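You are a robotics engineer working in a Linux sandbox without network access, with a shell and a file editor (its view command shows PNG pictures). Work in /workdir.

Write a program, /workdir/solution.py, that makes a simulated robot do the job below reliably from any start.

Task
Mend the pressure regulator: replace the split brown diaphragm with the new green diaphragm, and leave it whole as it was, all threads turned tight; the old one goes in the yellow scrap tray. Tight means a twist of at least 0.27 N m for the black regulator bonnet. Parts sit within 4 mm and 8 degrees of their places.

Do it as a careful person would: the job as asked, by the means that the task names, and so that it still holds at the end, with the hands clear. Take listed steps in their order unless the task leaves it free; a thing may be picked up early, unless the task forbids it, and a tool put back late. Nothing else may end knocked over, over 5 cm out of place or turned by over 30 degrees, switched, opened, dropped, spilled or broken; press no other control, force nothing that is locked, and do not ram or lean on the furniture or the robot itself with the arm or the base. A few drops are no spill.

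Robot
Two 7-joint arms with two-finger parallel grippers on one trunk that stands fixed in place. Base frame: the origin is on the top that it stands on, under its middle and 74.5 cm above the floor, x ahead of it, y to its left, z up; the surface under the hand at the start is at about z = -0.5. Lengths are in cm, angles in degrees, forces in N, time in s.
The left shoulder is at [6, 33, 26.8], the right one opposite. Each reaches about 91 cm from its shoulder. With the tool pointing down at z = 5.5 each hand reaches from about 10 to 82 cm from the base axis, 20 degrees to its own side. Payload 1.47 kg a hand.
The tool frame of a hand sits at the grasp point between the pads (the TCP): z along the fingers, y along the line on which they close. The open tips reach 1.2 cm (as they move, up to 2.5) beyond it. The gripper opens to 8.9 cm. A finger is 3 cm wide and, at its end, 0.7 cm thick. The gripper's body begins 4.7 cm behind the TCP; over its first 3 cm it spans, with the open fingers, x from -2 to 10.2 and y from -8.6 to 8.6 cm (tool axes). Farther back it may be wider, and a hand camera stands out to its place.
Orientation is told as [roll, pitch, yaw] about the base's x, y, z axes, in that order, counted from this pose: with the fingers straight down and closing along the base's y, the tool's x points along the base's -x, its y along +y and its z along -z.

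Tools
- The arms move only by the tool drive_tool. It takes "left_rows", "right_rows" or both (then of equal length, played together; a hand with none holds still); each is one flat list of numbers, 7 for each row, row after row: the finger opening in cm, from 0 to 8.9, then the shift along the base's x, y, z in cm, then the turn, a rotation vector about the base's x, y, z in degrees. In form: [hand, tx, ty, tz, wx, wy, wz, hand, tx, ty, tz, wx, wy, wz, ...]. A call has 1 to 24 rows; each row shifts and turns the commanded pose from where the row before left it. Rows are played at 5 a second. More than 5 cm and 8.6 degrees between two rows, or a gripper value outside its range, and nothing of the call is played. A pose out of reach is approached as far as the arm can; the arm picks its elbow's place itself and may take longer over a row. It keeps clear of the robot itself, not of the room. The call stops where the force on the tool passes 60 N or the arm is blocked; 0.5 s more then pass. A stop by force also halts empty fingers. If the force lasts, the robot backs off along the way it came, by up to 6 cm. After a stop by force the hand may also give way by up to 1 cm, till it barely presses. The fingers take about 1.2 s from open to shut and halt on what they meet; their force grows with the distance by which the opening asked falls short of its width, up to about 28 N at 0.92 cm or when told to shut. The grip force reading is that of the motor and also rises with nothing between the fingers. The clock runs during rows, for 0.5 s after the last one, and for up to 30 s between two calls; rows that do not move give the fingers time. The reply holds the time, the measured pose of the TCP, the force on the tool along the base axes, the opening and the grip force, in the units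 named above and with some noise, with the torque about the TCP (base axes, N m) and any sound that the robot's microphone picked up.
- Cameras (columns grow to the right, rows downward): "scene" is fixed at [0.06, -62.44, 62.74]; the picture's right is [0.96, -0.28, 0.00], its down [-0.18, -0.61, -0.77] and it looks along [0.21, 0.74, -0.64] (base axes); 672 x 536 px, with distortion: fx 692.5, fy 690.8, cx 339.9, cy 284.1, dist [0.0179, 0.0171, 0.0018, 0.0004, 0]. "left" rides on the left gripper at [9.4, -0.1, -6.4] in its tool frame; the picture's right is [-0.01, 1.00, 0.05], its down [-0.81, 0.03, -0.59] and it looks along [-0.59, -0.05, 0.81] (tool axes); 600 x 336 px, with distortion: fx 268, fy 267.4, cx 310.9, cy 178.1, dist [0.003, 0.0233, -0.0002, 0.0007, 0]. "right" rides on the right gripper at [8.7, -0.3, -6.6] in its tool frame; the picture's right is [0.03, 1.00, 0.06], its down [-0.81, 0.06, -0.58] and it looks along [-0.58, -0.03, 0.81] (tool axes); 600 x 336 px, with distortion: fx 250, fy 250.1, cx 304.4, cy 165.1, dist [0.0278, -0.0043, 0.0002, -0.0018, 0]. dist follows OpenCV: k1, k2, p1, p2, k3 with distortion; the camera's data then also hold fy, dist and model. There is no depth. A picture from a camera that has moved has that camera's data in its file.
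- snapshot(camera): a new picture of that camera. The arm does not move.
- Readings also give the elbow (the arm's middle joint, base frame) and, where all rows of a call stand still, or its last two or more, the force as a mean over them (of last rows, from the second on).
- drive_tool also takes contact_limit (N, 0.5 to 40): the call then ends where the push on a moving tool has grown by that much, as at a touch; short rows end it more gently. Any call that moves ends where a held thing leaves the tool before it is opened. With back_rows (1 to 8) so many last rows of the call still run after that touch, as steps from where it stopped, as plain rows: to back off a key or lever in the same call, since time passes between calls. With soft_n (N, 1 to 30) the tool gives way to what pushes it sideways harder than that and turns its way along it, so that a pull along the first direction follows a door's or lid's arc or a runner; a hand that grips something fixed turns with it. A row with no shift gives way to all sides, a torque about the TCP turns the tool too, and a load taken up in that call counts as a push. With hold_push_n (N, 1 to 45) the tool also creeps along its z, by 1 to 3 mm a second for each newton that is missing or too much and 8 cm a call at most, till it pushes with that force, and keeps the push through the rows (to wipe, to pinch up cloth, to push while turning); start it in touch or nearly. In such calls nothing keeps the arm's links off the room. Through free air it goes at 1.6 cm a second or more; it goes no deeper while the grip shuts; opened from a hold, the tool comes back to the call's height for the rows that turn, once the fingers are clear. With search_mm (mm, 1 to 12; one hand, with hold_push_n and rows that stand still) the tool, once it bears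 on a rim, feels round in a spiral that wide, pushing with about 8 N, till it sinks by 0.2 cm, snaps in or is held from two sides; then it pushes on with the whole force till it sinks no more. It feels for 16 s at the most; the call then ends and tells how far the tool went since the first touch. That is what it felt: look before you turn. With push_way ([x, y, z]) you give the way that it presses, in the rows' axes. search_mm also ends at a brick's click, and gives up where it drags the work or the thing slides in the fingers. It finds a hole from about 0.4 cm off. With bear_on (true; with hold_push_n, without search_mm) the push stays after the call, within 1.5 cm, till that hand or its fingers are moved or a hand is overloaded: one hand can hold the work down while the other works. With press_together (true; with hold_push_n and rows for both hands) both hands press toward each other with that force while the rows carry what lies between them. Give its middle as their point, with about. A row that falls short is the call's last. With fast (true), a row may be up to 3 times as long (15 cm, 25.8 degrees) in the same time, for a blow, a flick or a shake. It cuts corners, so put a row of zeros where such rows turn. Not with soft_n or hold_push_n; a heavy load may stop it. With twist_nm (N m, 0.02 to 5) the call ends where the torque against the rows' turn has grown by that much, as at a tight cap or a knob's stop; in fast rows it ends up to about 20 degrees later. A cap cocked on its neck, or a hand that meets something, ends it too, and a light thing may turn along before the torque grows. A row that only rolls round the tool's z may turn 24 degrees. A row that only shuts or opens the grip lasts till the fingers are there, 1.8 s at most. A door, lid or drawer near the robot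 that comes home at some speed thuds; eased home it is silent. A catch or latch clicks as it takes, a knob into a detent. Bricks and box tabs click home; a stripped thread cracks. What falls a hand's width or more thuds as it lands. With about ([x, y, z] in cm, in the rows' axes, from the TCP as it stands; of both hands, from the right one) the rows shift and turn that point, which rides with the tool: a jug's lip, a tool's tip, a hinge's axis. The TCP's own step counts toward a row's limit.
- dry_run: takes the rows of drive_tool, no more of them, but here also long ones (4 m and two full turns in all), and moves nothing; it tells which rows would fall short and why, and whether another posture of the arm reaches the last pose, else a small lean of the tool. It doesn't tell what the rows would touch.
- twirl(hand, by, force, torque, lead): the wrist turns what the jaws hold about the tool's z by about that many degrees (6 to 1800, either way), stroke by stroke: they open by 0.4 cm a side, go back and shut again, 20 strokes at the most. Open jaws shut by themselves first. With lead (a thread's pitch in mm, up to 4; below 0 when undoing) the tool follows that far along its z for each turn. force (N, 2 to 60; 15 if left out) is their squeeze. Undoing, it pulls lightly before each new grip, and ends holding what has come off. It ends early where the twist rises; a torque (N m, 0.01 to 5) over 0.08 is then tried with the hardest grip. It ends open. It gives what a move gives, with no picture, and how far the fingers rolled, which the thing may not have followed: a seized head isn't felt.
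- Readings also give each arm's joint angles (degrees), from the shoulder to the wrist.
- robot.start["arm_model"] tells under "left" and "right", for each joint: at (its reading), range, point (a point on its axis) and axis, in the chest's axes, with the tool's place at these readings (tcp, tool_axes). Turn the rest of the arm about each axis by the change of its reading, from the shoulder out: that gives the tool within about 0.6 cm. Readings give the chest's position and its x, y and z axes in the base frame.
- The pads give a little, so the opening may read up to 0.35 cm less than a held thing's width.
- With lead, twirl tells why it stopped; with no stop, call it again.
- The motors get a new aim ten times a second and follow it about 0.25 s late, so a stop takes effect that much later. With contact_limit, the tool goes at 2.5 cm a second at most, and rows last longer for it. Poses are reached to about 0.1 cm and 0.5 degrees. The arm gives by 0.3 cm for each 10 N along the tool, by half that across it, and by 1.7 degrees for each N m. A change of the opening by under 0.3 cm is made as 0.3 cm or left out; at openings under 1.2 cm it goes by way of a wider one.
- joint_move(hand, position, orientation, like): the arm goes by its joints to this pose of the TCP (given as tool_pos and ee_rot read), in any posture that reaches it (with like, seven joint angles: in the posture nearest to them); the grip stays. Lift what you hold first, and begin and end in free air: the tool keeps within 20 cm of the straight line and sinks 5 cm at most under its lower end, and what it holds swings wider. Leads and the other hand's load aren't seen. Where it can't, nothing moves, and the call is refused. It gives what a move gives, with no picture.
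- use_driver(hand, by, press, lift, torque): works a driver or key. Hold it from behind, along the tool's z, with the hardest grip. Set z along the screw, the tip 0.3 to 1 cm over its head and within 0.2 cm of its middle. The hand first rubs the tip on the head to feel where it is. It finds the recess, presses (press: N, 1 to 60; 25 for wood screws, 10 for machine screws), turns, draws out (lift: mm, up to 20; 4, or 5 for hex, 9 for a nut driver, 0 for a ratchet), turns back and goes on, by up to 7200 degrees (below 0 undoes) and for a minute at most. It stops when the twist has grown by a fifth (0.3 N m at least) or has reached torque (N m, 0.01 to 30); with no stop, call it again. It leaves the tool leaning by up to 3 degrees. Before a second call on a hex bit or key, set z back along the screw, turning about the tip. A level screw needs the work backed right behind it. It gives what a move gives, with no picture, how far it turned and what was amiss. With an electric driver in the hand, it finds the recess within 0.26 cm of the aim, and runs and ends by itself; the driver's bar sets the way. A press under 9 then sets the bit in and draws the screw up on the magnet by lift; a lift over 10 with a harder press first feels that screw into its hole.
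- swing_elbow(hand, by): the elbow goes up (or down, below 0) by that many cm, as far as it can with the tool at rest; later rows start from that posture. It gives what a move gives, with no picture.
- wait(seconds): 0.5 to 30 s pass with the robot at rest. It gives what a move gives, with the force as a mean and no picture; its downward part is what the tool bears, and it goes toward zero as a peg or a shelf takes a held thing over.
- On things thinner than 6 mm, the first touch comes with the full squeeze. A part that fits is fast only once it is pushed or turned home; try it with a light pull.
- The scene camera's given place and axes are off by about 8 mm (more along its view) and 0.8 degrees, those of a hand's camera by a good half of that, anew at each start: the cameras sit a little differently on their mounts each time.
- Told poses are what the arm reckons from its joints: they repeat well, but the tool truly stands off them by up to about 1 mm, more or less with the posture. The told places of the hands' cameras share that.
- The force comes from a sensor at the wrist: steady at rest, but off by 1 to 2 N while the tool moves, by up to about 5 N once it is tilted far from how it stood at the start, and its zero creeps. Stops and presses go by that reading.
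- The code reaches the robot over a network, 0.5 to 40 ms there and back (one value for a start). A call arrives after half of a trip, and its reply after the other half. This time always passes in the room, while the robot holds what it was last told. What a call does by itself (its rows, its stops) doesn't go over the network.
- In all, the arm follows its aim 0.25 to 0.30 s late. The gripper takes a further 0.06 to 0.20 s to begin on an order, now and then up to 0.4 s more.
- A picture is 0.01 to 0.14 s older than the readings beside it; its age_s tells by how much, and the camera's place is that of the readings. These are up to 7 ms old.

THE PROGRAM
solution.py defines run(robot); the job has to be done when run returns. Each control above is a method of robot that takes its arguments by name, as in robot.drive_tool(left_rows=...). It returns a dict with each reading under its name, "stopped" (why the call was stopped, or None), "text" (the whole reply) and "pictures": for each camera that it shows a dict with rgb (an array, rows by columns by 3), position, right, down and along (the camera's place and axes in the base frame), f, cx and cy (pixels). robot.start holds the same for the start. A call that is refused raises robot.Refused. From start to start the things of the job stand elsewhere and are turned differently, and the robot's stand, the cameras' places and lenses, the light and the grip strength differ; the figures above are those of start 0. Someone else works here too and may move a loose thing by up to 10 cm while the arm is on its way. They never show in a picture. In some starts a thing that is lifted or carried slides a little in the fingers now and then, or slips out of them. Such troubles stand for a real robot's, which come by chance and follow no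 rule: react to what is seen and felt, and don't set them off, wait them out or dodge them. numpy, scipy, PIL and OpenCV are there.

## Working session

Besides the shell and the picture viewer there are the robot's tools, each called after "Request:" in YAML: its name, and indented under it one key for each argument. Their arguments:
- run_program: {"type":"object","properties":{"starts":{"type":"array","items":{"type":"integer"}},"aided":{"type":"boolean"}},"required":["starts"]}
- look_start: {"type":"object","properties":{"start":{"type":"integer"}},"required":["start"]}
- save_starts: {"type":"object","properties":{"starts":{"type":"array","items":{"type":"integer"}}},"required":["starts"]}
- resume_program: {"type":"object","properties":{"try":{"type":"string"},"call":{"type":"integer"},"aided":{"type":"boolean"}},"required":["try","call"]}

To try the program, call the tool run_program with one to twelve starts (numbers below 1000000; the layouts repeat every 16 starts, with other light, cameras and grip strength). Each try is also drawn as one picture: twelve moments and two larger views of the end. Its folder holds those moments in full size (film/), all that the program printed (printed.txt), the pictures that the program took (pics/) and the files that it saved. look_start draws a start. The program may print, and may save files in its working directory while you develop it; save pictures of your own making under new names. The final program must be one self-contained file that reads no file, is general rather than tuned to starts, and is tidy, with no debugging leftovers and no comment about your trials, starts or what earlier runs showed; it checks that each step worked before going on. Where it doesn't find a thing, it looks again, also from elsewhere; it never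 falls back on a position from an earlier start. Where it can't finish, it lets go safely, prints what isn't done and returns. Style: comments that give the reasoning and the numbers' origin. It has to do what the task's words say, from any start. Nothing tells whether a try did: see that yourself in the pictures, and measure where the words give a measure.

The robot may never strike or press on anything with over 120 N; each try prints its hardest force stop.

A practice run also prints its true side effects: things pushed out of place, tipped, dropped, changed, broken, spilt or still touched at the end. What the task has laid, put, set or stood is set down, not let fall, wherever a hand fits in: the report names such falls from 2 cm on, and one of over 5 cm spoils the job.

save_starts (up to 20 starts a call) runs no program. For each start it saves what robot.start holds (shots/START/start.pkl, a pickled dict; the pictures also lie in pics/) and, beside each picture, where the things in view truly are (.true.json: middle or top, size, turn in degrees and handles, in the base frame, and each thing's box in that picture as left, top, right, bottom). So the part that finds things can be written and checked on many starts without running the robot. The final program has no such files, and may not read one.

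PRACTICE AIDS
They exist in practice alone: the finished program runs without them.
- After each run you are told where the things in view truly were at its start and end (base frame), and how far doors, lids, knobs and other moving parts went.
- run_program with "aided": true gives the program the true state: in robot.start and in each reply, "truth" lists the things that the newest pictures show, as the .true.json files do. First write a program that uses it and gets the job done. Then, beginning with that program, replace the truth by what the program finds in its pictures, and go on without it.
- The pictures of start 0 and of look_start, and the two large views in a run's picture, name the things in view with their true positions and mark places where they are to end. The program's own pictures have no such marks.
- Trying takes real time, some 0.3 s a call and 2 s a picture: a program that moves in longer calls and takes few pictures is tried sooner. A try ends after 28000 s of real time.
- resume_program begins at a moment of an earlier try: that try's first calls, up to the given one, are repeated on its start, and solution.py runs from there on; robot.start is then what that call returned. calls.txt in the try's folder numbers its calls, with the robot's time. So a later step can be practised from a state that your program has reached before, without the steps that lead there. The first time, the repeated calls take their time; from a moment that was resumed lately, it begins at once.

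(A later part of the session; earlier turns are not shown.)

```bash
cd /workdir && cat c2_arm.py; sed -n 1,330p c3_job.py
```

```text
# ----------------------------------------------------------------------- arms

BASES = {"left": np.array([6.0, 33.0, 0.0]), "right": np.array([6.0, -33.0, 0.0])}
UPPER_ARM, FOREARM = 29.77, 35.12  # shoulder to elbow to wrist, from the arm model
HIGH = 37.0  # the leaflets, the tallest things here, stand under 30 cm high
WIDE_OPEN = 8.9
# The wrist's twist is counted from where the camera is on the side of the arm's own base.
# The last joint ends 5 degrees short of that either way; this range keeps well off it.
TWISTS = range(30, 331, 15)
# With the fingertips on the table, the camera meets it beyond the first of these
# pitches, and the box opposite the camera beyond the second.
LOWEST_PITCH, HIGHEST_PITCH = -35, 66


def fingertip(opening):
    """How far the tips reach beyond the TCP: they swing on 5.5 cm links, from 1.2 wide
    open to 2.5 at an opening of 1.8."""
    return np.sqrt(5.5 ** 2 - (opening / 2 - 0.9) ** 2) - 3.0


class Stance(namedtuple("Stance", "position yaw pitch", defaults=[0])):
    """A pose of the hand. In its own axes the fingers point along -z and close along y,
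    and the camera stands out towards -x."""

    @property
    def rotation(self):
        return Rotation.from_euler("yz", [self.pitch, self.yaw], degrees=True)

    @property
    def eye(self):
        """About where the camera is."""
        return self.position + self.rotation.apply((-9, 0, 6.5))

    def shifted(self, shift):
        return self._replace(position=self.position + shift)

    def at_height(self, z):
        return self._replace(position=at_height(self.position, z))

    def at_least(self, z):
        return self.at_height(max(z, self.position[2]))

    def spheres(self, opening):
        """Centres and radii of balls that fill the hand, as measured in side views of it."""
        tip, pad = -fingertip(opening), opening / 2
        half = [(x, pad + 0.35, tip + z, 0.45) for x in (-1.1, 0, 1.1) for z in (0.45, 1.2)]
        half += [(x, pad + 0.7, tip + z, 0.8) for x in (-0.8, 0.8) for z in (2.3, 3.5)]
        half += [(0, pad + 1.8, tip + 5.2, 1.9), (0, pad + 2.8, tip + 7.2, 2.2),
                 (0, 2.8, 7.2, 2.8), (0, 1.5, 11, 4.6)]
        balls = np.vstack([half, np.array(half) * [1, -1, 1, 1], (0, 0, 7.2, 3),
                           (0, 0, 17, 6), (0, 0, 25, 7.5),  # wrist
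                           (-9.8, 0, 7.2, 2.7), (-6.3, 0, 10, 2),  # camera and its bracket
                           (4.6, 0, 9.2, 2.5), (4.6, 0, 11.4, 2.5)])  # the box opposite
        return self.position + self.rotation.apply(balls[:, :3]), balls[:, 3]


class Arm:
    """One arm with its gripper and camera."""

    def __init__(self, robot, side):
        self.robot, self.side, self.base = robot, side, BASES[side]
        self.sign = 1 if side == "right" else -1  # the two are mirror images
        self.opening = WIDE_OPEN
        self.camera_error = np.zeros(6)
        self.whites = [np.ones(3)]
        self.ready = self.stance_at((34, self.base[1], HIGH + 3), 35)  # ahead of its own shoulder
        self.read(robot.start)

    def read(self, reply):
        position, self.angles, self.force, self.torque, self.gap, self.joints = (
            np.array(reply[f"{self.side}_{name}"], float) for name in
            ("tool_pos", "ee_rot", "wrist_force", "wrist_torque", "finger_gap", "joint angles"))
        self.stance = Stance(position, self.angles[2], self.angles[1])
        # Empty fingers that stand apart read 0.2 N at most; even bent rubber gives over 1 N.
        self.grip_force = reply[f"{self.side}_gripper_force"]
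        self.gripping = self.grip_force > 0.6 and self.gap > 0.1

    def look(self):
        """A new picture. Its white is set by the fingers, which are a neutral black and always
        in view. They take on the tint of what is near, so all the pictures so far count."""
        picture = self.robot.snapshot(camera=self.side)["pictures"][self.side]
        view = View(picture)
        on_fingers = block((-1, 0.5), (-1, 1), (-0.5, 1.5))
        on_fingers[:, 1] = np.copysign(self.gap / 2 + 0.3, on_fingers[:, 1])
        on_fingers = self.stance.position + self.stance.rotation.apply(on_fingers)
        u, v = np.int32(view.pixels(on_fingers).clip(0, view.size - 1)).T
        black = np.median(cv2.blur(view.rgb, (5, 5))[v, u], axis=0) + 3
        self.whites.append(black / black.mean())
        return View(picture, self.camera_error, np.median(self.whites, axis=0))

    def bearing(self, point):
        return heading(point - self.base)

    def twist(self, stance):
        return self.sign * (self.bearing(stance.position) - stance.yaw) % 360

    def stance_at(self, point, twist, pitch=0):
        point = np.array(point, float)
        return Stance(point, self.bearing(point) - self.sign * twist, pitch)

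    def wrist(self, stance):
        """How far out from the shoulder and how far above it a stance puts the wrist joint."""
        flange = stance.position + stance.rotation.apply(24.7 * UP)
        return apart(flange, self.base) - 7.6, flange[2] - 26.8

    def overstretched(self, stance):
        return np.hypot(*self.wrist(stance)) > UPPER_ARM + FOREARM - 1

    def way(self, start, goal, step, turn_step=8.4):
        """Stances from start to goal, turning the way round that the wrist allows."""
        shift, tip = goal.position - start.position, goal.pitch - start.pitch
        turn = (wrap(self.bearing(goal.position) - self.bearing(start.position))
                - self.sign * (self.twist(goal) - self.twist(start)))
        count = int(max(np.linalg.norm(shift) / step, np.hypot(turn, tip) / turn_step)) + 1
        return [Stance(start.position + k * shift, start.yaw + k * turn, start.pitch + k * tip)
                for k in np.linspace(0, 1, count + 1)]

    def rows(self, stances):
        """Rows through these stances. The first starts from the measured pose, so that it
        makes up for what the arm is off by."""
        position = self.stance.position
        rotation = Rotation.from_euler("xyz", self.angles, degrees=True)
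        rows = []
        for stance in stances:
            turn = (stance.rotation * rotation.inv()).as_rotvec(degrees=True)
            rows.append([self.opening, *(stance.position - position), *turn])
            position, rotation = stance.position, stance.rotation
        return rows

    def play(self, rows, **limits):
        """Play rows; returns why they stopped early, or None."""
        for first in range(0, len(rows), 24):
            flat = np.ravel(rows[first:first + 24]).astype(float).tolist()
            reply = self.robot.drive_tool(**{f"{self.side}_rows": flat}, **limits)
            self.read(reply)
            if reply["stopped"]:
                return reply["stopped"]
        return None

    def reaches(self, route):
        stances = [stance for start, goal in zip([self.stance] + route, route)
                   for stance in self.way(start, goal, 30, 75)[1:]]
        try:
            reply = self.robot.dry_run(**{f"{self.side}_rows": np.ravel(self.rows(stances)).tolist()})
        except self.robot.Refused:
            return False
        return "fall short" not in reply["text"]

    def move(self, goal, step=3.0, **limits):
        """Go through free air to a stance."""
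        stopped = self.play(self.rows(self.way(self.stance, goal, step, 7.5)[1:]), **limits)
        if stopped or np.linalg.norm(self.stance.position - goal.position) > 0.6:
            raise Snag(stopped or "the arm fell short")

    def settle(self, goal):
        """Go to a stance close by, to within 0.25 mm; one move alone leaves up to 1 mm."""
        for _ in range(4):
            self.move(goal, 0.5)
            if apart(self.stance.position, goal.position) < 0.025:
                break

    def touch(self, goal):
        """Creep towards a stance and tell whether something was met. A stop takes 0.3 s,
        which at this pace is 2 mm, or 6 N more."""
        rows = self.rows(self.way(self.stance, goal, 0.14)[1:])
        return bool(self.play(rows, contact_limit=2.5))

    def nudge(self, up=0.0, turn=0.0):
        """One small step, then two rows at rest, over which force and torque are averaged."""
        still = [self.opening, 0, 0, 0, 0, 0, 0]
        self.play([[self.opening, 0, 0, up, 0, 0, turn], still, still])

    def roll(self, angle, step=24, **limits):
        """Turn the upright hand about its own axis, anticlockwise as seen from above."""
        count = int(np.ceil(abs(angle) / step))
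        return self.play([[self.opening, 0, 0, 0, 0, 0, angle / count]] * count, **limits)

    def set_opening(self, opening):
        self.opening = min(opening, WIDE_OPEN)
        self.play([[self.opening, 0, 0, 0, 0, 0, 0]])

    def raise_elbow(self):
        """Over many moves the elbow sags sideways, which shows in the third joint."""
        if abs(sin(self.joints[2])) > sin(30):
            with suppress(self.robot.Refused):
                self.read(self.robot.swing_elbow(hand=self.side, by=30))

    def swing_to(self, goal):
        """Go high through free air into the plain posture: elbow up, and all links in one
        upright plane. It leaves every joint the most room. From a posture far from that the
        hand would swing out wide, towards the wall, so it then goes in a straight line."""
        (out, up), upper, fore = self.wrist(goal), UPPER_ARM, FOREARM
        span = np.clip(np.hypot(out, up), fore - upper + 1, fore + upper - 1)
        elbow, lift = np.degrees(np.arccos([(upper ** 2 + fore ** 2 - span ** 2) / (2 * upper * fore),
                                            (upper ** 2 + span ** 2 - fore ** 2) / (2 * upper * span)]))
        shoulder = heading((up, out)) - lift - 10.2  # 10.2 and 22.9: the links are cranked
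        like = [self.sign * self.bearing(goal.position), shoulder, 0, 202.9 - elbow, 0,
                elbow - 22.9 - shoulder, self.twist(goal) - 180]
        if max(abs(self.joints[[2, 4]])) < 90:
            with suppress(self.robot.Refused):
                self.read(self.robot.joint_move(
                    hand=self.side, position=goal.position.tolist(),
                    orientation=[0.0, float(goal.pitch), float(wrap(goal.yaw))],
                    like=[float(angle) for angle in like]))
        self.move(goal)

    def way_back(self):
        """Stances on an arc from ahead of the shoulder to behind it, out of the other arm's way."""
        return [self.ready] + [self.stance_at(self.base + 30 * direction(-self.sign * angle) + z * UP, 90)
                               for angle, z in ((62, 50), (125, 60))]

    def come_forward(self):
        for stance in self.way_back()[1::-1]:
            self.swing_to(stance)

    def stand_back(self):
        self.move(self.stance.at_least(HIGH))
        self.move(self.ready, 4)
        self.raise_elbow()
        for stance in self.way_back():
            self.swing_to(stance)


# ---------------------------------------------------------------------- bench

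NOMINAL_TABLE = -0.5  # give or take 1 cm, until it has been touched
# The map of the table: cells of half a centimetre, as far as the arms reach.
CELL = 0.5
GRID = np.stack(np.meshgrid(np.arange(-10, 80, CELL), np.arange(-75, 75, CELL), [0.0],
                            indexing="ij"), -1)[:, :, 0]
TRAY_RIM, TRAY_FLOOR = 2.2, 0.4
Tray = namedtuple("Tray", "middle yaw half_sides")


def turned(points, yaw):
    return Rotation.from_euler("z", yaw, degrees=True).apply(points)


def rectangle(half_x, half_y, z):
    """Points on a level rectangle's sides, with their tangents."""
    corners = np.array([(1, 1, 1), (-1, 1, 1), (-1, -1, 1), (1, -1, 1)]) * [half_x, half_y, z]
    sides = np.roll(corners, -1, 0) - corners
    points = corners[:, None] + sides[:, None] * np.linspace(0, 1, 25)[:, None]
    return points.reshape(-1, 3), unit(sides).repeat(25, 0)


def opened(mask, radius):
    """What is left of a map's regions where a disc of this radius fits in."""
    disc = cv2.getStructuringElement(cv2.MORPH_ELLIPSE, (2 * int(radius / CELL) + 1,) * 2)
    return cv2.morphologyEx(np.uint8(mask), cv2.MORPH_OPEN, disc)


def from_above(views, masks, z):
    """For each cell at this height, the share of the views showing it whose mask is set there."""
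    cells = GRID + z * UP
    votes = sum(view.sample(np.float32(mask), cells) for view, mask in zip(views, masks))
    return votes / np.maximum(sum(view.shows(cells) for view in views), 1)


def find_mat(views, table):
    """The cells of bare blue mat. What stands on it hides some of it from each view, but
    only its own footprint from all of them."""
    masks = [(a + b < -0.2) & (a > -0.6) & (b < 0.05) for a, b in (view.hues for view in views)]
    labels, count = ndimage.label(opened(from_above(views, masks, table) > 0.35, 1))
    if not count:
        raise Snag("the mat was not found")
    return labels == 1 + np.bincount(labels.ravel())[1:].argmax()


def rim_match(tray, views):
    """How well the tray's rim shows as edges. Its size is only known to 7 mm a side, so
    each side may slide by that much; the poorest side may be hidden and does not count."""
    points, tangents = (turned(x, tray.yaw).reshape(4, -1, 3)
                        for x in rectangle(*tray.half_sides, TRAY_RIM - TRAY_FLOOR))
    return max(sorted(view.slide(tray.middle + side, along, 0.7 * view.pixels_per_cm(tray.middle))[1]
                      for side, along in zip(points, tangents))[1]
               if view.shows(tray.middle) else 0 for view in views)


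def find_tray(views, table, last_seen=None):
    """The yellow patch of about 11 by 8 cm with a sharp rim, or None. Tape, hose and spring
    are too thin, and a stricter yellow parts it from a yellowish table top."""
    trays = []
    for strictness in (0.55, 0.7, 0.85, 1.0):
        masks = [view.mask("yellow") & (view.hues[1] > strictness) for view in views]
        yellow = from_above(views, masks, table + TRAY_RIM * 0.7) > 0.45
        labels, count = ndimage.label(opened(ndimage.binary_fill_holes(opened(yellow, 0.5)), 2))
        for label in range(1, count + 1):
            cells = GRID[labels == label]
            middle, sides, yaw = cv2.minAreaRect(np.float32(cells[:, :2]))
            if 9 < max(sides) < 14 and 6.5 < min(sides) < 11 and yellow[labels == label].mean() > 0.7:
                trays.append(Tray(at_height(middle, table + TRAY_FLOOR), yaw, np.array(sides) / 2))
    trays.sort(key=lambda tray: -rim_match(tray, views))
    return next((tray for tray in trays + [last_seen]
                 if tray and rim_match(tray, views) > 0.3), None)  # a bare top gives under 0.1


def find_cap(views, mat):
    """Where the regulator's red cap is, or None. The leaflet shows pictures of it at a
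    like height, but only the real one has the black bonnet under it and mat all round."""
    def likelihood(lead):
        votes, point = lead
        bonnet = point + np.vstack([circle(1.6, -3, 1), circle(2.2, -5.5, 1)])
        seeing = [view for view in views if view.shows(bonnet).all()]
        dark = [view.sample(np.float32(view.dark), bonnet).mean() for view in seeing]
        round_it = mat[abs(apart(GRID, point) - 9.5) < 1]
        return min(votes, 3) * np.mean(dark or [0]) * round_it.sum() / max(len(round_it), 1)

    leads = [lead for lead in Part("cap", CAP, 1).leads(views, range(11, 15), 2) if lead[0] > 1.5]
    best = max(leads, key=likelihood, default=None)
    return best[1] if best and likelihood(best) > 0.5 else None


def find_disc(views, table):
    """Where the new diaphragm is, or None: a green patch of its size with brass in the middle."""
    def likelihood(lead):
        votes, point = lead
        boss = point + block((-1, 1), (-1, 1), (0.5, 0.5), 0.25)
        brass = [view.sample(np.float32(view.mask("brass")), boss).mean()
                 for view in views if view.shows(boss).all()]
        return min(votes, 3) * (0.1 + np.mean(brass or [0]))

    leads = [lead for lead in Part("disc", DIAPHRAGM, 1).leads(views, [table], 2) if lead[0] > 1.5]
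    return max(leads, key=likelihood)[1] if leads else None


def comfort(point, side):
    """How far a point on the table lies inside the region where this arm works freely:
    not folded up, not stretched, not at the other arm's foot, not behind the trunk."""
    base, other = BASES[side], BASES[side] * [1, -1, 1]
    past_trunk = apart(np.linspace(base, point, 30), np.zeros(2)).min()
    return min(apart(point, base) - 12, 70 - apart(point, base),
               apart(point, other) - 16, past_trunk - 5)


class Bench:
    """What stands where, and how much room that leaves for the hand."""

    def __init__(self, origin, scale, yaw, mat, tray):
        self.origin, self.table, self.scale = origin, origin[2], scale  # origin: the axis' foot
        self.mat, self.tray = mat, tray
        self.parts = [Part(name, form, scale) for name, form in FORMS.items()]
        regulator = np.vstack([
            block((-4.3, 4.3), (-7.1, 7.1), (0.5, 0.5)),  # plate
            block((-2.7, 2.7), (-2.7, 2.7), (0.5, 4.6)),  # body
            block((-0.9, 0.9), (-6.6, 5.5), (1.8, 3.5)),  # hose fittings
            block((-4.6, -2.7), (-1.8, 1.8), (1.0, 4.3)),  # gauge, on the robot's side
            circle(2.1, 5.2, 0.4), circle(2.1, 5.6, 0.4)])  # threaded neck
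        robot = [circle(5.9 if z < 8 else 2, z, 0.5) for z in np.arange(0, 40, 0.5)]  # the trunk
        robot += [block((-15, 7.3), (-2.8, 2.8), (8, 11))]  # the bar across it
        robot += [base + circle(9 if z < 2 else 7, z, 1)
                  for base in BASES.values() for z in range(40)]
        self.fixed = np.vstack([origin + scale * turned(regulator, yaw), *robot])
        self.solid = cKDTree(self.fixed)
        corners = cv2.boxPoints(cv2.minAreaRect(np.float32(GRID[mat][:, :2])))
        a, b = sorted(corners, key=lambda corner: corner[0])[2:]  # the mat ends at the wall
        wall = [at_height(a + k * (b - a), z) for k in np.arange(-1, 2, 0.03) for z in range(0, 70, 2)]
        self.fixed = np.vstack([self.fixed, wall, self.leaflet(corners)])

    def leaflet(self, mat_corners):
        """Points on the leaflet's stand, the one large thing on the mat behind the regulator.
        Its front edge is seen without parallax; from there it rises at 60 degrees to 28 cm."""
        known = cKDTree(np.vstack([self.fixed, self.tray_points(filled=True)])[:, :2])
        covered = ~self.mat & (GRID[..., 0] > self.origin[0])
        cells = GRID[covered][:, :2]
        covered[covered] = (Delaunay(mat_corners).find_simplex(cells) >= 0) & (known.query(cells)[0] > 1)
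        large = opened(covered, 4) > 0
        if not large.any():
            return np.zeros((0, 3))
        cells = GRID[covered & (ndimage.distance_transform_edt(~large) * CELL < 1.7)]  # with corners

        def front(yaw, depth):
            x, y, _ = turned(cells, -yaw).T
            return np.percentile(x, 1), y[x < np.percentile(x, 1) + depth]

        yaw = max(np.arange(-25, 25, 0.5), key=lambda yaw: len(front(yaw, 1)[1]))
        x, along = front(yaw, 2)
        left, right = along.max() + CELL, along.min() - CELL
        wedge = block((0, 20), (right, left), (0, 28), CELL)
        under = 1 + 1.75 * wedge[:, 0] - wedge[:, 2]
        skin = (under > 0) & ((under < 1) | (wedge[:, 2] == 28) | np.isin(wedge[:, 1], (left, right)))
        return turned(wedge[skin] + [x - CELL, 0, self.table], yaw)

    def tray_points(self, filled=False):
        x, y = self.tray.half_sides
        walls = [rectangle(x, y, z)[0] for z in np.linspace(0, TRAY_RIM - TRAY_FLOOR, 4)]
        points = block((-x, x), (-y, y), (0, 0)) if filled else np.vstack(walls)
        return self.tray.middle + turned(points, self.tray.yaw)

    def points(self, but):
        others = [part.surface(part.pose) for part in self.parts if part is not but]
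        return np.vstack([self.fixed, self.tray_points(), *others])

    def gauge(self, but=None):
        """A function that tells the least room round the hand over some stances."""
        tree = cKDTree(self.points(but))

        def room(stances, opening):
            centres, radii = map(np.concatenate, zip(*(s.spheres(opening) for s in stances)))
            return (tree.query(centres, eps=0.02, distance_upper_bound=12)[0] - radii).min()
        return room

    def sight(self, part):
        """A function that tells whether the camera has a free view of a point on this part."""
        tree = cKDTree(self.points(part))

        def in_sight(point, stance):
            return tree.query(np.linspace(point, stance.eye, 50)[5:])[0].min() > 0.4
        return in_sight

    def home(self, part):
        return Pose(self.origin + part.seat * UP, UP)

    def on_regulator(self, part):
        middle = part.middle()
        return apart(middle, self.origin) < 4 * self.scale and middle[2] > self.table + 4.3 * self.scale

    def at_home(self, part):
        """The task allows 4 mm and 8 degrees; the rest is left for the measurement."""
        off = np.linalg.norm(part.middle() - part.middle(self.home(part)))
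        return off < 0.3 and tilt(part.pose.axis) < 7

    def tray_spots(self):
        """The middle of the tray's floor, then places round it that are still well off the walls."""
        shares = np.array([(u, v, 0) for u, v in product((0, 0.3, -0.3), repeat=2)])
        return self.tray.middle + turned(shares * [*self.tray.half_sides, 0], self.tray.yaw)

    def in_tray(self, part):
        offset = turned(part.middle() - self.tray.middle, -self.tray.yaw)
        return (abs(offset[:2]) < self.tray.half_sides - 1.5).all() and offset[2] < 1.6

    def possible(self, part, pose):
        """Not in the table or anything solid, not in the air and not where a like part is."""
        middle, lowest = part.middle(pose), part.surface(pose)[:, 2].min() - self.table
        buried = self.solid.query(middle)[0] < 0.3 or min(apart(list(BASES.values()), middle)) < 7
        mistaken = part.colour == "brass" and any(
            np.linalg.norm(other.middle() - middle) < 1.9 * self.scale for other in self.parts
            if other is not part and {"brass", "yellow"} & set(other.paints))
        supported = -0.6 < lowest < (12 if apart(middle, self.origin) < 7 else 2.5)
        return supported and not buried and not mistaken

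    def in_the_way(self, other, part):
        """Whether one part has to go before another can be taken or put in its place."""
        gap = apart(other.surface(other.pose)[:, None], part.surface(part.pose)).min()
        return self.on_regulator(other) or gap < 0.7 and other.top() > part.top()

    def near_tray(self, part):
        return apart(self.tray_points(filled=True), part.middle()).min() < part.radius + 1.8

    def ceiling(self, but=None):
        """The height above which things pass over the regulator and all the parts."""
        tops = [part.top() for part in self.parts if part is not but]
        return max(tops + [self.table + 8.2 * self.scale]) + 1.8

    def free_spots(self, part, sides, wanted):
        """Places on the mat to stand a part. The best come first: with the wanted room round it,
        the camera's swing clear of all tall things, in easy reach and near the regulator."""
        border = ndimage.distance_transform_edt(self.mat)[::4, ::4] * CELL
        usable = (border > part.radius + 1.5) & (GRID[::4, ::4, 0] > 11)  # well off the table's edge
        spots = GRID[::4, ::4][usable] + self.table * UP
        taken = np.vstack([self.points(part), self.tray_points(filled=True)])
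        room = cKDTree(taken[:, :2]).query(spots[:, :2])[0] - part.radius
        tall = cKDTree(taken[taken[:, 2] > self.table + 16, :2]).query(spots[:, :2])[0]
        ease = np.array([min(comfort(spot, side) for side in sides) for spot in spots])
        merit = (np.minimum(room, wanted) + 0.6 * np.minimum(tall, 18)
                 + 0.5 * np.minimum(ease, 14) - 0.3 * apart(spots, self.origin))
        return [spots[k] for k in np.argsort(-merit) if room[k] > 2 and ease[k] > 6]


# ------------------------------------------------------------------------ job

# How a part is to be taken:
#   stance, width   the hand's pose, and the part's width between the pads
#   opening, shuts  the opening to come down with, and those to close to in turn till it is held
#   held            the part's pose in the hand's own axes
#   pitch           the hand's pitch for setting it down
#   exact           a straight grip on a standing part, the only kind that is fit for assembly
Grasp = namedtuple("Grasp", "stance width opening shuts held pitch exact")
EASY_TWIST = 60  # the camera beside the arm and on the robot's side, away from the leaflet
STROKE = 240  # of screwing: between the twists 60 and 300
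TIGHT = 0.27
SNAGS_IN_A_ROW = 6


def overhead(arm, x, y):
    """The stance for a picture from high up, y to the arm's own side. A pitch of 30 turns the
    camera straight down; the wrist leans sideways for that, as the wall may be 55 cm ahead."""
    return Stance(np.array([x, -arm.sign * y, HIGH]), -90 * arm.sign, 30)


def worth(spare):
    """What room round the hand counts for: nothing more beyond 1.5, and much less below 0."""
    return min(spare, 1.5) + 20 * min(spare, 0)


def grasp_at(part, pose, yaw, pitch, asides):
    """A grasp with the hand turned like this, or None if the part lies too low for it.

    A pitched finger's square end has a low corner, 1.5 cm from its middle. Of `asides`, the
    places across the pad for the part, the first is taken that keeps that corner off the ground."""
    fallen = tilt(part.pose.axis) > 50
    width, shut, lowest, highest = part.grips[-1 if fallen else 0]
    point = pose.foot + pose.axis * (lowest + highest) / 2
    floor = part.surface(pose)[:, 2].min() + (0.1 if fallen else min(lowest, 0.4))
    for aside in asides:
        depth = (point[2] - floor + aside * sin(pitch) - 1.5 * abs(sin(pitch))) / cos(pitch)
        if depth > 0.29:
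            break
    depth = min(depth, 1.0 if fallen else (highest - lowest) / 2)
    stance = Stance(point, yaw, pitch)
    stance = stance.shifted(-stance.rotation.apply([aside, 0, depth - fingertip(width)]))
    held = Pose(*stance.rotation.inv().apply([pose.foot - stance.position, pose.axis]))
    return Grasp(stance, width, None, [shut], held, pitch, False) if depth > 0.1 else None


def fitted_grasps(part, yaws):
    """(merit, grasp) for grasps that close level and across the part's axis. A part that has
    fallen over is taken with the hand pitched one way, to be stood up by pitching it the other."""
    foot, axis = part.pose
    if tilt(axis) < 5:
        options = product([part.pose], yaws, (0, -15, 15, -30, 30))
    elif tilt(axis) <= 50:
        options = [(part.pose, heading(axis) + turn, max(sign * tilt(axis) * share, LOWEST_PITCH))
                   for turn, sign in ((0, 1), (180, -1)) for share in (1, 0.5, 0)]
    else:
        ends = [part.pose] + [Pose(foot + part.height * axis, -axis)] * bool(part.bore)
        options = [(pose, heading(pose.axis) + turn, pitch) for pose in ends for turn, pitch in (
            (180, max(HIGHEST_PITCH - tilt(pose.axis), LOWEST_PITCH)),
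            *product((180, 0), (-25, -12, 0, 15, 30, 45, 55, 63)))]
    topples = heading((part.height / 2, part.tiers[0, 2]))  # the tilt beyond which it falls over
    for pose, yaw, pitch in options:
        grasp = grasp_at(part, pose, yaw, pitch, np.linspace(0, np.sign(pitch), 5))
        if grasp:
            lean = heading(grasp.held.axis[[2, 0]])
            righting = np.clip(-lean, LOWEST_PITCH, HIGHEST_PITCH)
            left = abs(lean + righting)
            merit = -1.5 * left / topples - abs(lean) / 10 * (tilt(axis) <= 50)
            if left < topples or abs(righting - pitch) > 95:
                yield merit, grasp._replace(pitch=righting, exact=abs(lean) + tilt(axis) < 1)
            else:  # it is only laid down again, turned so that a better grasp is within reach
                yield -3 - abs(pitch) / 40, grasp


def rough_grasps(part, yaws):
    """(merit, grasp) for grasps from any side, which serve to get a part out of a tight corner."""
    for yaw, pitch, aside in product(yaws, range(-30, 46, 15), (0, -1, 1)):
        grasp = grasp_at(part, part.pose, yaw, pitch, [aside])
        if grasp:
            x, y, z = part.surface(grasp.held).T
            y = y[(abs(x) < 1.5) & (z > -fingertip(grasp.width))]
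            if len(y) and 0.8 < np.ptp(y) < WIDE_OPEN - 0.7:
```

```bash
cd /workdir && sed -n 331,680p c3_job.py
```

```text
                off = np.array([0, (y.min() + y.max()) / 2, 0])
                merit = -4 - abs(pitch) / 30 - abs(aside) / 2 - abs(np.ptp(y) - grasp.width) / 4
                yield merit, grasp._replace(
                    stance=grasp.stance.shifted(grasp.stance.rotation.apply(off)), width=np.ptp(y),
                    shuts=np.arange(np.ptp(y) - 0.6, 0, -0.5),
                    held=Pose(grasp.held.foot - off, grasp.held.axis))


class Job:
    def __init__(self, robot):
        self.robot = robot
        self.arms = [Arm(robot, "left"), Arm(robot, "right")]
        self.able = []  # the arms whose cameras are calibrated, the working arm first
        self.arm = None  # the one that is over the bench
        self.bench = None
        self.overviews = {}  # for each arm, the (place, picture) pairs of the first survey
        self.held = None  # (part, grasp)
        self.placed = set()  # parts that were set in their places, not dropped there
        self.failed = []  # stances in which taking or setting down did not work

    # ---- getting to know the bench

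    def sweep(self, arm, places):
        views = []
        for x, y in places:
            arm.move(overhead(arm, x, y), 4)
            views.append(arm.look())
        self.overviews[arm] = list(zip(places, views))
        return views

    def survey(self, places):
        """Find the mat, the cap, the tray and the new diaphragm, to a centimetre or so."""
        for arm in self.arms:
            arm.move(arm.stance.at_least(HIGH))
        for arm in self.arms:  # drawn in first, so that the camera swings round well off the wall
            drawn_in = turned(arm.ready.position - arm.base, arm.bearing(arm.stance.position))
            arm.move(arm.stance._replace(position=arm.base + drawn_in))
            arm.swing_to(arm.ready)
        views = [view for arm in self.arms for view in self.sweep(arm, places)]
        mat = find_mat(views, NOMINAL_TABLE)
        cap, tray = find_cap(views, mat), find_tray(views, NOMINAL_TABLE)
        disc = find_disc(views, NOMINAL_TABLE)
        if cap is None or tray is None or disc is None:
            raise Snag("the regulator, the tray and the new diaphragm were not all found")
        return mat, cap, tray, disc

    def calibrate(self, arm, point):
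        """Look at the cap from all round. Only the camera's true mounting makes all the
        views agree, so they give both that and the top of the cap, to about 0.3 mm."""
        cap = Part("cap", CAP, 1.05)
        top = point + (cap.height - cap.patch_height) * UP
        arm.move(arm.stance_at(at_height(top, HIGH), EASY_TWIST))
        arm.swing_to(arm.stance)
        views, pixels = [], []
        for shift, twist, pitch in (
                ((0, 0, 13), 60, 0), ((0, 5, 9), 60, 0), ((3, 0, 6), 60, 25), ((0, 0, 6), 60, -20),
                ((0, 0, 4), 60, 0), ((0, 0, 4), 180, 0), ((0, 0, 4), 300, 0), ((0, -5, 9), 240, 0)):
            stance = arm.stance_at(top, twist, pitch)
            stance = stance.shifted(turned(shift, stance.yaw))
            if not arm.reaches([stance]):
                continue
            arm.move(stance)
            view = arm.look()
            pose = cap.slide(Pose(top - cap.height * UP, UP), [view], 3, "soft edges")
            starts = [Pose(view.eye + k * (pose.foot - view.eye), UP) for k in (0.94, 1, 1.06)]  # sizes
            match, pose = best_of(cap.refine(cap.slide(start, [view], 0.3), [view]) for start in starts)
            if match < cap.good_match:
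                continue
            views.append(view)
            pixels.append(view.pixels(pose.foot + cap.height * UP))

            def misfit(x):  # in standard errors: 0.4 px; mounting 4 mm, 0.5 degrees; survey 1.5 cm
                seen = [v.correct(x[:6]).pixels(x[6:]) for v in views]
                return np.r_[np.ravel(np.subtract(seen, pixels)) / 0.4, x[:3] / 0.4, x[3:6] / 0.5,
                             (x[6:] - point - UP) / 1.5]

            fit = least_squares(misfit, np.r_[arm.camera_error, top])
            arm.camera_error, top = fit.x[:6], fit.x[6:]
        if len(views) < 6 or abs(fit.fun[:-9]).max() > 6:
            raise Snag("the views of the red cap do not agree")
        return [view.correct(arm.camera_error) for view in views], top

    def feel_table(self):
        """The table's height, by a touch of the shut fingers on the bare mat."""
        arm, bench = self.arm, self.bench
        stances = [arm.stance_at(spot + (fingertip(0) + 2) * UP, twist)
                   for spot in bench.free_spots(bench.parts[-1], [arm.side], 7)[:20]
                   for twist in TWISTS[2::4]]
        room = bench.gauge()
        stance = next((s for s in stances if room([s.shifted(-3 * UP)], 0) > 1 and self.route(s, 0)), None)
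        if not stance:
            raise Snag("there is no free place on the mat")
        self.go_over(stance, 0)
        arm.move(stance, 0.5, contact_limit=5)
        if not arm.touch(stance.shifted(-4 * UP)):
            raise Snag("the table was not felt")
        return arm.stance.position[2] - fingertip(0)

    def measure(self, mat, cap, tray, disc):
        """Make the map of the bench from what the survey found. The arm that reaches it all
        best does the work; the other is made ready to fetch what may roll out of its reach."""
        helper, self.arm = sorted(self.arms, key=lambda arm: min(
            6, *(comfort(point, arm.side) for point in (cap, tray.middle, disc))))
        self.able = [self.arm]
        if helper.overstretched(Stance(at_height(cap, HIGH + 3), 0)):
            helper.stand_back()
        else:
            self.arm.stand_back()
            with suppress(Snag):
                self.calibrate(helper, cap)
                self.able.append(helper)
            helper.stand_back()
            self.arm.come_forward()
        close_views, top = self.calibrate(self.arm, cap)

        def bench_at(table):
            origin = at_height(top, table)
            scale = (top[2] - table) / (CAP.seat + CAP.tiers[0][0])
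            points, tangents = rectangle(4.3 * scale, 7.1 * scale, 0.5)  # the regulator's plate
            yaw = max(range(-90, 90, 2), key=lambda yaw: sum(
                view.slide(origin + turned(points, yaw), turned(tangents, yaw), 6)[1]
                for view in close_views))
            bench = Bench(origin, scale, yaw, mat, tray)
            for part in bench.parts:
                part.pose = bench.home(part)
            bench.parts[1].pose = Pose(at_height(disc, table), UP)
            return bench

        self.bench = bench_at(NOMINAL_TABLE)
        self.bench = bench_at(self.feel_table())

    def set_up(self):
        """Survey and measure; if that fails, once more with pictures from twice as many places."""
        places = [(27, 17), (39, 2), (39, 25), (37, 48)]
        try:
            self.measure(*self.survey(places))
        except Snag as snag:
            print(f"Looking again: {snag}")
            self.measure(*self.survey(places + [(27, 4), (39, 14), (39, 37), (30, 56)]))

    # ---- getting about

    def each_arm(self, point):
        """Bring forward in turn each arm that may reach this point, the working arm first."""
        for arm in self.able:
            if apart(point, arm.base) < 77:  # 72 upright, and some more with a pitched hand
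                if arm is not self.arm:
                    self.go_over(self.arm.ready, WIDE_OPEN)
                    self.arm.stand_back()
                    self.arm = arm
                    arm.come_forward()
                yield arm

    def clearance(self, stance, opening):
        """The height from which on the hand and what it holds pass over all the parts."""
        part, hang = None, fingertip(opening) + 0.5 * (abs(stance.pitch) > 5)
        if self.held:
            part, grasp = self.held
            surface = part.surface(grasp.held)
            for pitch in np.linspace(0, stance.pitch, 4):
                hang = max(hang, -stance._replace(pitch=pitch).rotation.apply(surface)[:, 2].min())
        return self.bench.ceiling(part) + hang

    def over(self, stance, opening):
        return stance.at_least(self.clearance(stance, opening))

    def free_routes(self, goal, opening):
        """Yields lists of stances that lead up, across and over the goal with nothing in the
        way, the lowest first. The hand turns while upright, and where there is room for the
        camera to swing: at either end of the way, over the regulator or before its own
        shoulder. It travels upright too, unless it has to lean away from something."""
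        arm, room = self.arm, self.bench.gauge(self.held and self.held[0])
        start, end = self.over(arm.stance, arm.opening), self.over(goal, opening)
        level = max(self.clearance(start, arm.opening), self.clearance(goal, opening))
        needed = min(0, room([start], opening) - 0.1)
        if arm.overstretched(end) or room([end], opening) < needed:
            return
        for lean, extra in product((0, 1), (0, 6, 14, 24)):
            first, last = start.at_least(level + extra), end.at_least(level + extra)
            between = min(first.position[2], last.position[2])
            for pivot in (first.position, last.position, at_height(self.bench.origin, between),
                          at_height(arm.base + [24, 0, 0], between)):
                out, back = ([s, s._replace(pitch=lean * s.pitch),
                              arm.stance_at(pivot, arm.twist(s), lean * s.pitch),
                              arm.stance_at(pivot, arm.twist(s))] for s in (first, last))
                route = out + back[::-1] + [end]
                way = [stance for a, b in zip([start] + route, route) for stance in arm.way(a, b, 3, 20)]
                if not any(map(arm.overstretched, route)) and room(way, opening) > needed:
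                    yield route

    def route(self, goal, opening):
        """A free route that the arm can follow, and then go down to the goal, or None.
        Routes that come next to each other are much alike, so only every fifth is tried."""
        routes = islice(self.free_routes(goal, opening), 0, None, 5)
        return next((route for route in routes if self.arm.reaches(route + [goal])), None)

    def go_over(self, goal, opening):
        arm = self.arm
        route = self.route(goal, opening)
        if not route:
            raise Snag("there is no free way")
        if route[0].position[2] > arm.stance.position[2] + 0.2:
            arm.move(route[0], 1.5)
        arm.opening = opening
        for stance in route[1:]:
            if len(arm.way(arm.stance, stance, 0.2, 1)) > 2:
                arm.move(stance, 2 if self.held else 3)
            arm.raise_elbow()
        if not self.held and abs(arm.gap - opening) > 0.3:
            arm.set_opening(opening)

    # ---- finding parts

    def bad_luck(self, stance):
        """A penalty for earlier failures at this place, more so with the fingers turned alike."""
        return sum(1 + 2 * cos(other.yaw - stance.yaw) ** 8
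                   for other in self.failed if apart(other.position, stance.position) < 4)

    def best_grasp(self, part):
        """The best of the grasps that have room and from which the part can be lifted clear."""
        room = self.bench.gauge(part)
        for arm in self.each_arm(part.middle()):
            yaws = [arm.stance_at(part.middle(), twist).yaw for twist in TWISTS]
            rated = []
            for merit, grasp in (*fitted_grasps(part, yaws), *rough_grasps(part, yaws)):
                stance, twist = grasp.stance, arm.twist(grasp.stance)
                lifted = self.over(stance, 0).shifted(0.7 * part.height * UP)
                if TWISTS[0] - 5 < twist < TWISTS[-1] + 5 and not arm.overstretched(lifted):
                    merit -= abs(twist - EASY_TWIST) / 400 + self.bad_luck(stance)
                    for margin in (1.6, 0.7):
                        opening = min(grasp.width + margin, WIDE_OPEN)
                        spare = room([stance, stance.shifted(3 * UP)], opening)
                        if spare > -0.3:
                            rated.append((merit + margin + worth(spare), grasp._replace(opening=opening)))
            for _, grasp in sorted(rated, key=lambda entry: -entry[0])[:80]:
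                if self.route(grasp.stance, grasp.opening):
                    return grasp
        raise Snag(f"the hand cannot get at the {part.name}")

    def look_at(self, part, point, shunned, opening=5.5):
        """Two clear pictures of a point from over it, or from as near to that as there is
        room, and about a quarter turn apart. From there the camera sees past the fingers.
        The directions of the `shunned` views are avoided."""
        arm, room, in_sight = self.arm, self.bench.gauge(), self.bench.sight(part)

        def clear(stance):
            return room([stance], opening) > 0.7 and in_sight(point, stance) and all(
                unit(stance.eye - point) @ unit(view.eye - point) < cos(15) for view in shunned)

        aside = [5 * direction(heading(self.bench.origin - point) + k * 60) for k in (0, 1, -1, 2, -2, 3)]
        for shift in [0, 4 * UP] + [shift + z * UP for z in (4, 10) for shift in aside]:
            place = self.over(Stance(point, 0), opening).position + shift
            free = [twist for twist in TWISTS if clear(arm.stance_at(place, twist))]
            pairs = [(a, b) for (i, a), (j, b) in product(enumerate(free), repeat=2)
                     if 60 <= abs(a - b) <= 180 and a - b == (i - j) * TWISTS.step]
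            pairs.sort(key=lambda pair: abs(pair[0] - arm.twist(arm.stance))
                       + 2 * abs(pair[1] - EASY_TWIST) + 4 * abs(abs(pair[0] - pair[1]) - 105))
            for pair in pairs[:20:10]:
                stances = [arm.stance_at(place, twist) for twist in pair]
                if all(self.route(stance, opening) for stance in stances):
                    return [self.look_from(stance, opening) for stance in stances]
        return []

    def look_from(self, stance, opening):
        self.go_over(stance, opening)
        return self.arm.look()

    def inspect(self, part, pose):
        """The match and the pose that a close look gives, if the part is in or near this pose.
        Where one picture shows it and the other does not, it is looked at from other sides."""
        point, fits, shunned = part.middle(pose), [(0, pose)], []
        for _ in range(3):
            looks = (self.look_at(part, point, shunned) for _ in self.each_arm(point))
            views = next(filter(None, looks), None)
            if not views:
                break
            match, fitted = part.locate(pose, views, partial(self.bench.possible, part))
            fits.append((match, fitted))
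            if match > part.good_match:
                break
            blind = [view for view in views if part.good_match > max(
                part.match(part.slide(guess, [view], 1.5), view) for guess in (pose, fitted))]
            if len(blind) != 1:
                break
            shunned += blind
        return best_of(fits)

    def tours(self, part):
        """Yields sets of pictures that may show a lost part: from all round where it was, from
        all round the regulator, and of what is new on the whole table since the survey."""
        bench = self.bench
        for point in (part.middle(), bench.origin):
            for arm in islice(self.each_arm(point), 1):
                stances = [arm.stance_at(at_height(point, bench.table + 20), twist, pitch=10)
                           for twist in (45, 135, 225, 315)]
                yield [self.look_from(s, WIDE_OPEN) for s in stances if self.route(s, WIDE_OPEN)]
        for arm in self.each_arm(bench.origin):
            views = []
            for place, earlier in self.overviews[arm]:
                if self.route(overhead(arm, *place), WIDE_OPEN):
                    views.append(self.look_from(overhead(arm, *place), WIDE_OPEN))
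                    views[-1].forget_unchanged(part.colour, earlier.correct(arm.camera_error), bench.table)
            yield views

    def search(self, part):
        """Yields poses that a part may be in, beginning with the one that it was last in."""
        bench = self.bench
        yield part.pose
        for views in self.tours(part):
            fits = []
            for _, point in part.leads(views, bench.table + np.arange(0.5, 13), 1)[:25]:
                seeing = sorted((view for view in views if view.shows(point, 10)),
                                key=lambda view: -view.sample(np.float32(cv2.blur(
                                    np.float32(view.mask(part.colour)), (25, 25))), point[None])[0])
                if len(seeing) > 1 and len(fits) < 8 and (
                        point[2] < bench.table + part.height + 1.5 or apart(point, bench.origin) < 7):
                    fits.append(part.fit_any_way_up(point, seeing[:2], partial(bench.possible, part)))
            for match, pose in sorted(fits, key=lambda fit: -fit[0])[:3]:
                if match > 0.15:
                    yield pose

    def find(self, part):
        """Measure where a part is. A doubtful match only counts once the search is through."""
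        bonnet = self.bench.parts[-1]
        match, pose = 0, None
        for guess in self.search(part):
            match, pose = best_of([(match, pose), self.inspect(part, guess)])
            if match > part.good_match:
                break
        if match < 0.85 * part.good_match:
            if part is not bonnet:  # it may lie in the bonnet or behind it
                self.find(bonnet)
                self.take(bonnet)
                self.failed.append(self.arm.stance)
                self.park()
            raise Snag(f"the {part.name} was not found")
        part.pose = pose
        if part is self.bench.parts[0] or self.bench.near_tray(part):
            self.find_tray()

    def find_tray(self):
        """Look at the tray anew, since it is loose: from over it, then from higher up."""
        arm, bench = next(self.each_arm(self.bench.origin)), self.bench
        for height, twist in product((22, HIGH), (EASY_TWIST, 180, 300)):
            stance = arm.stance_at(bench.tray.middle + height * UP, twist, pitch=15)
            stance = stance.shifted(4 * direction(stance.yaw))  # so that the fingers hide none of it
            if self.route(stance, WIDE_OPEN):
                tray = find_tray([self.look_from(stance, WIDE_OPEN)], bench.table, bench.tray)
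                if tray:
                    bench.tray = tray
```

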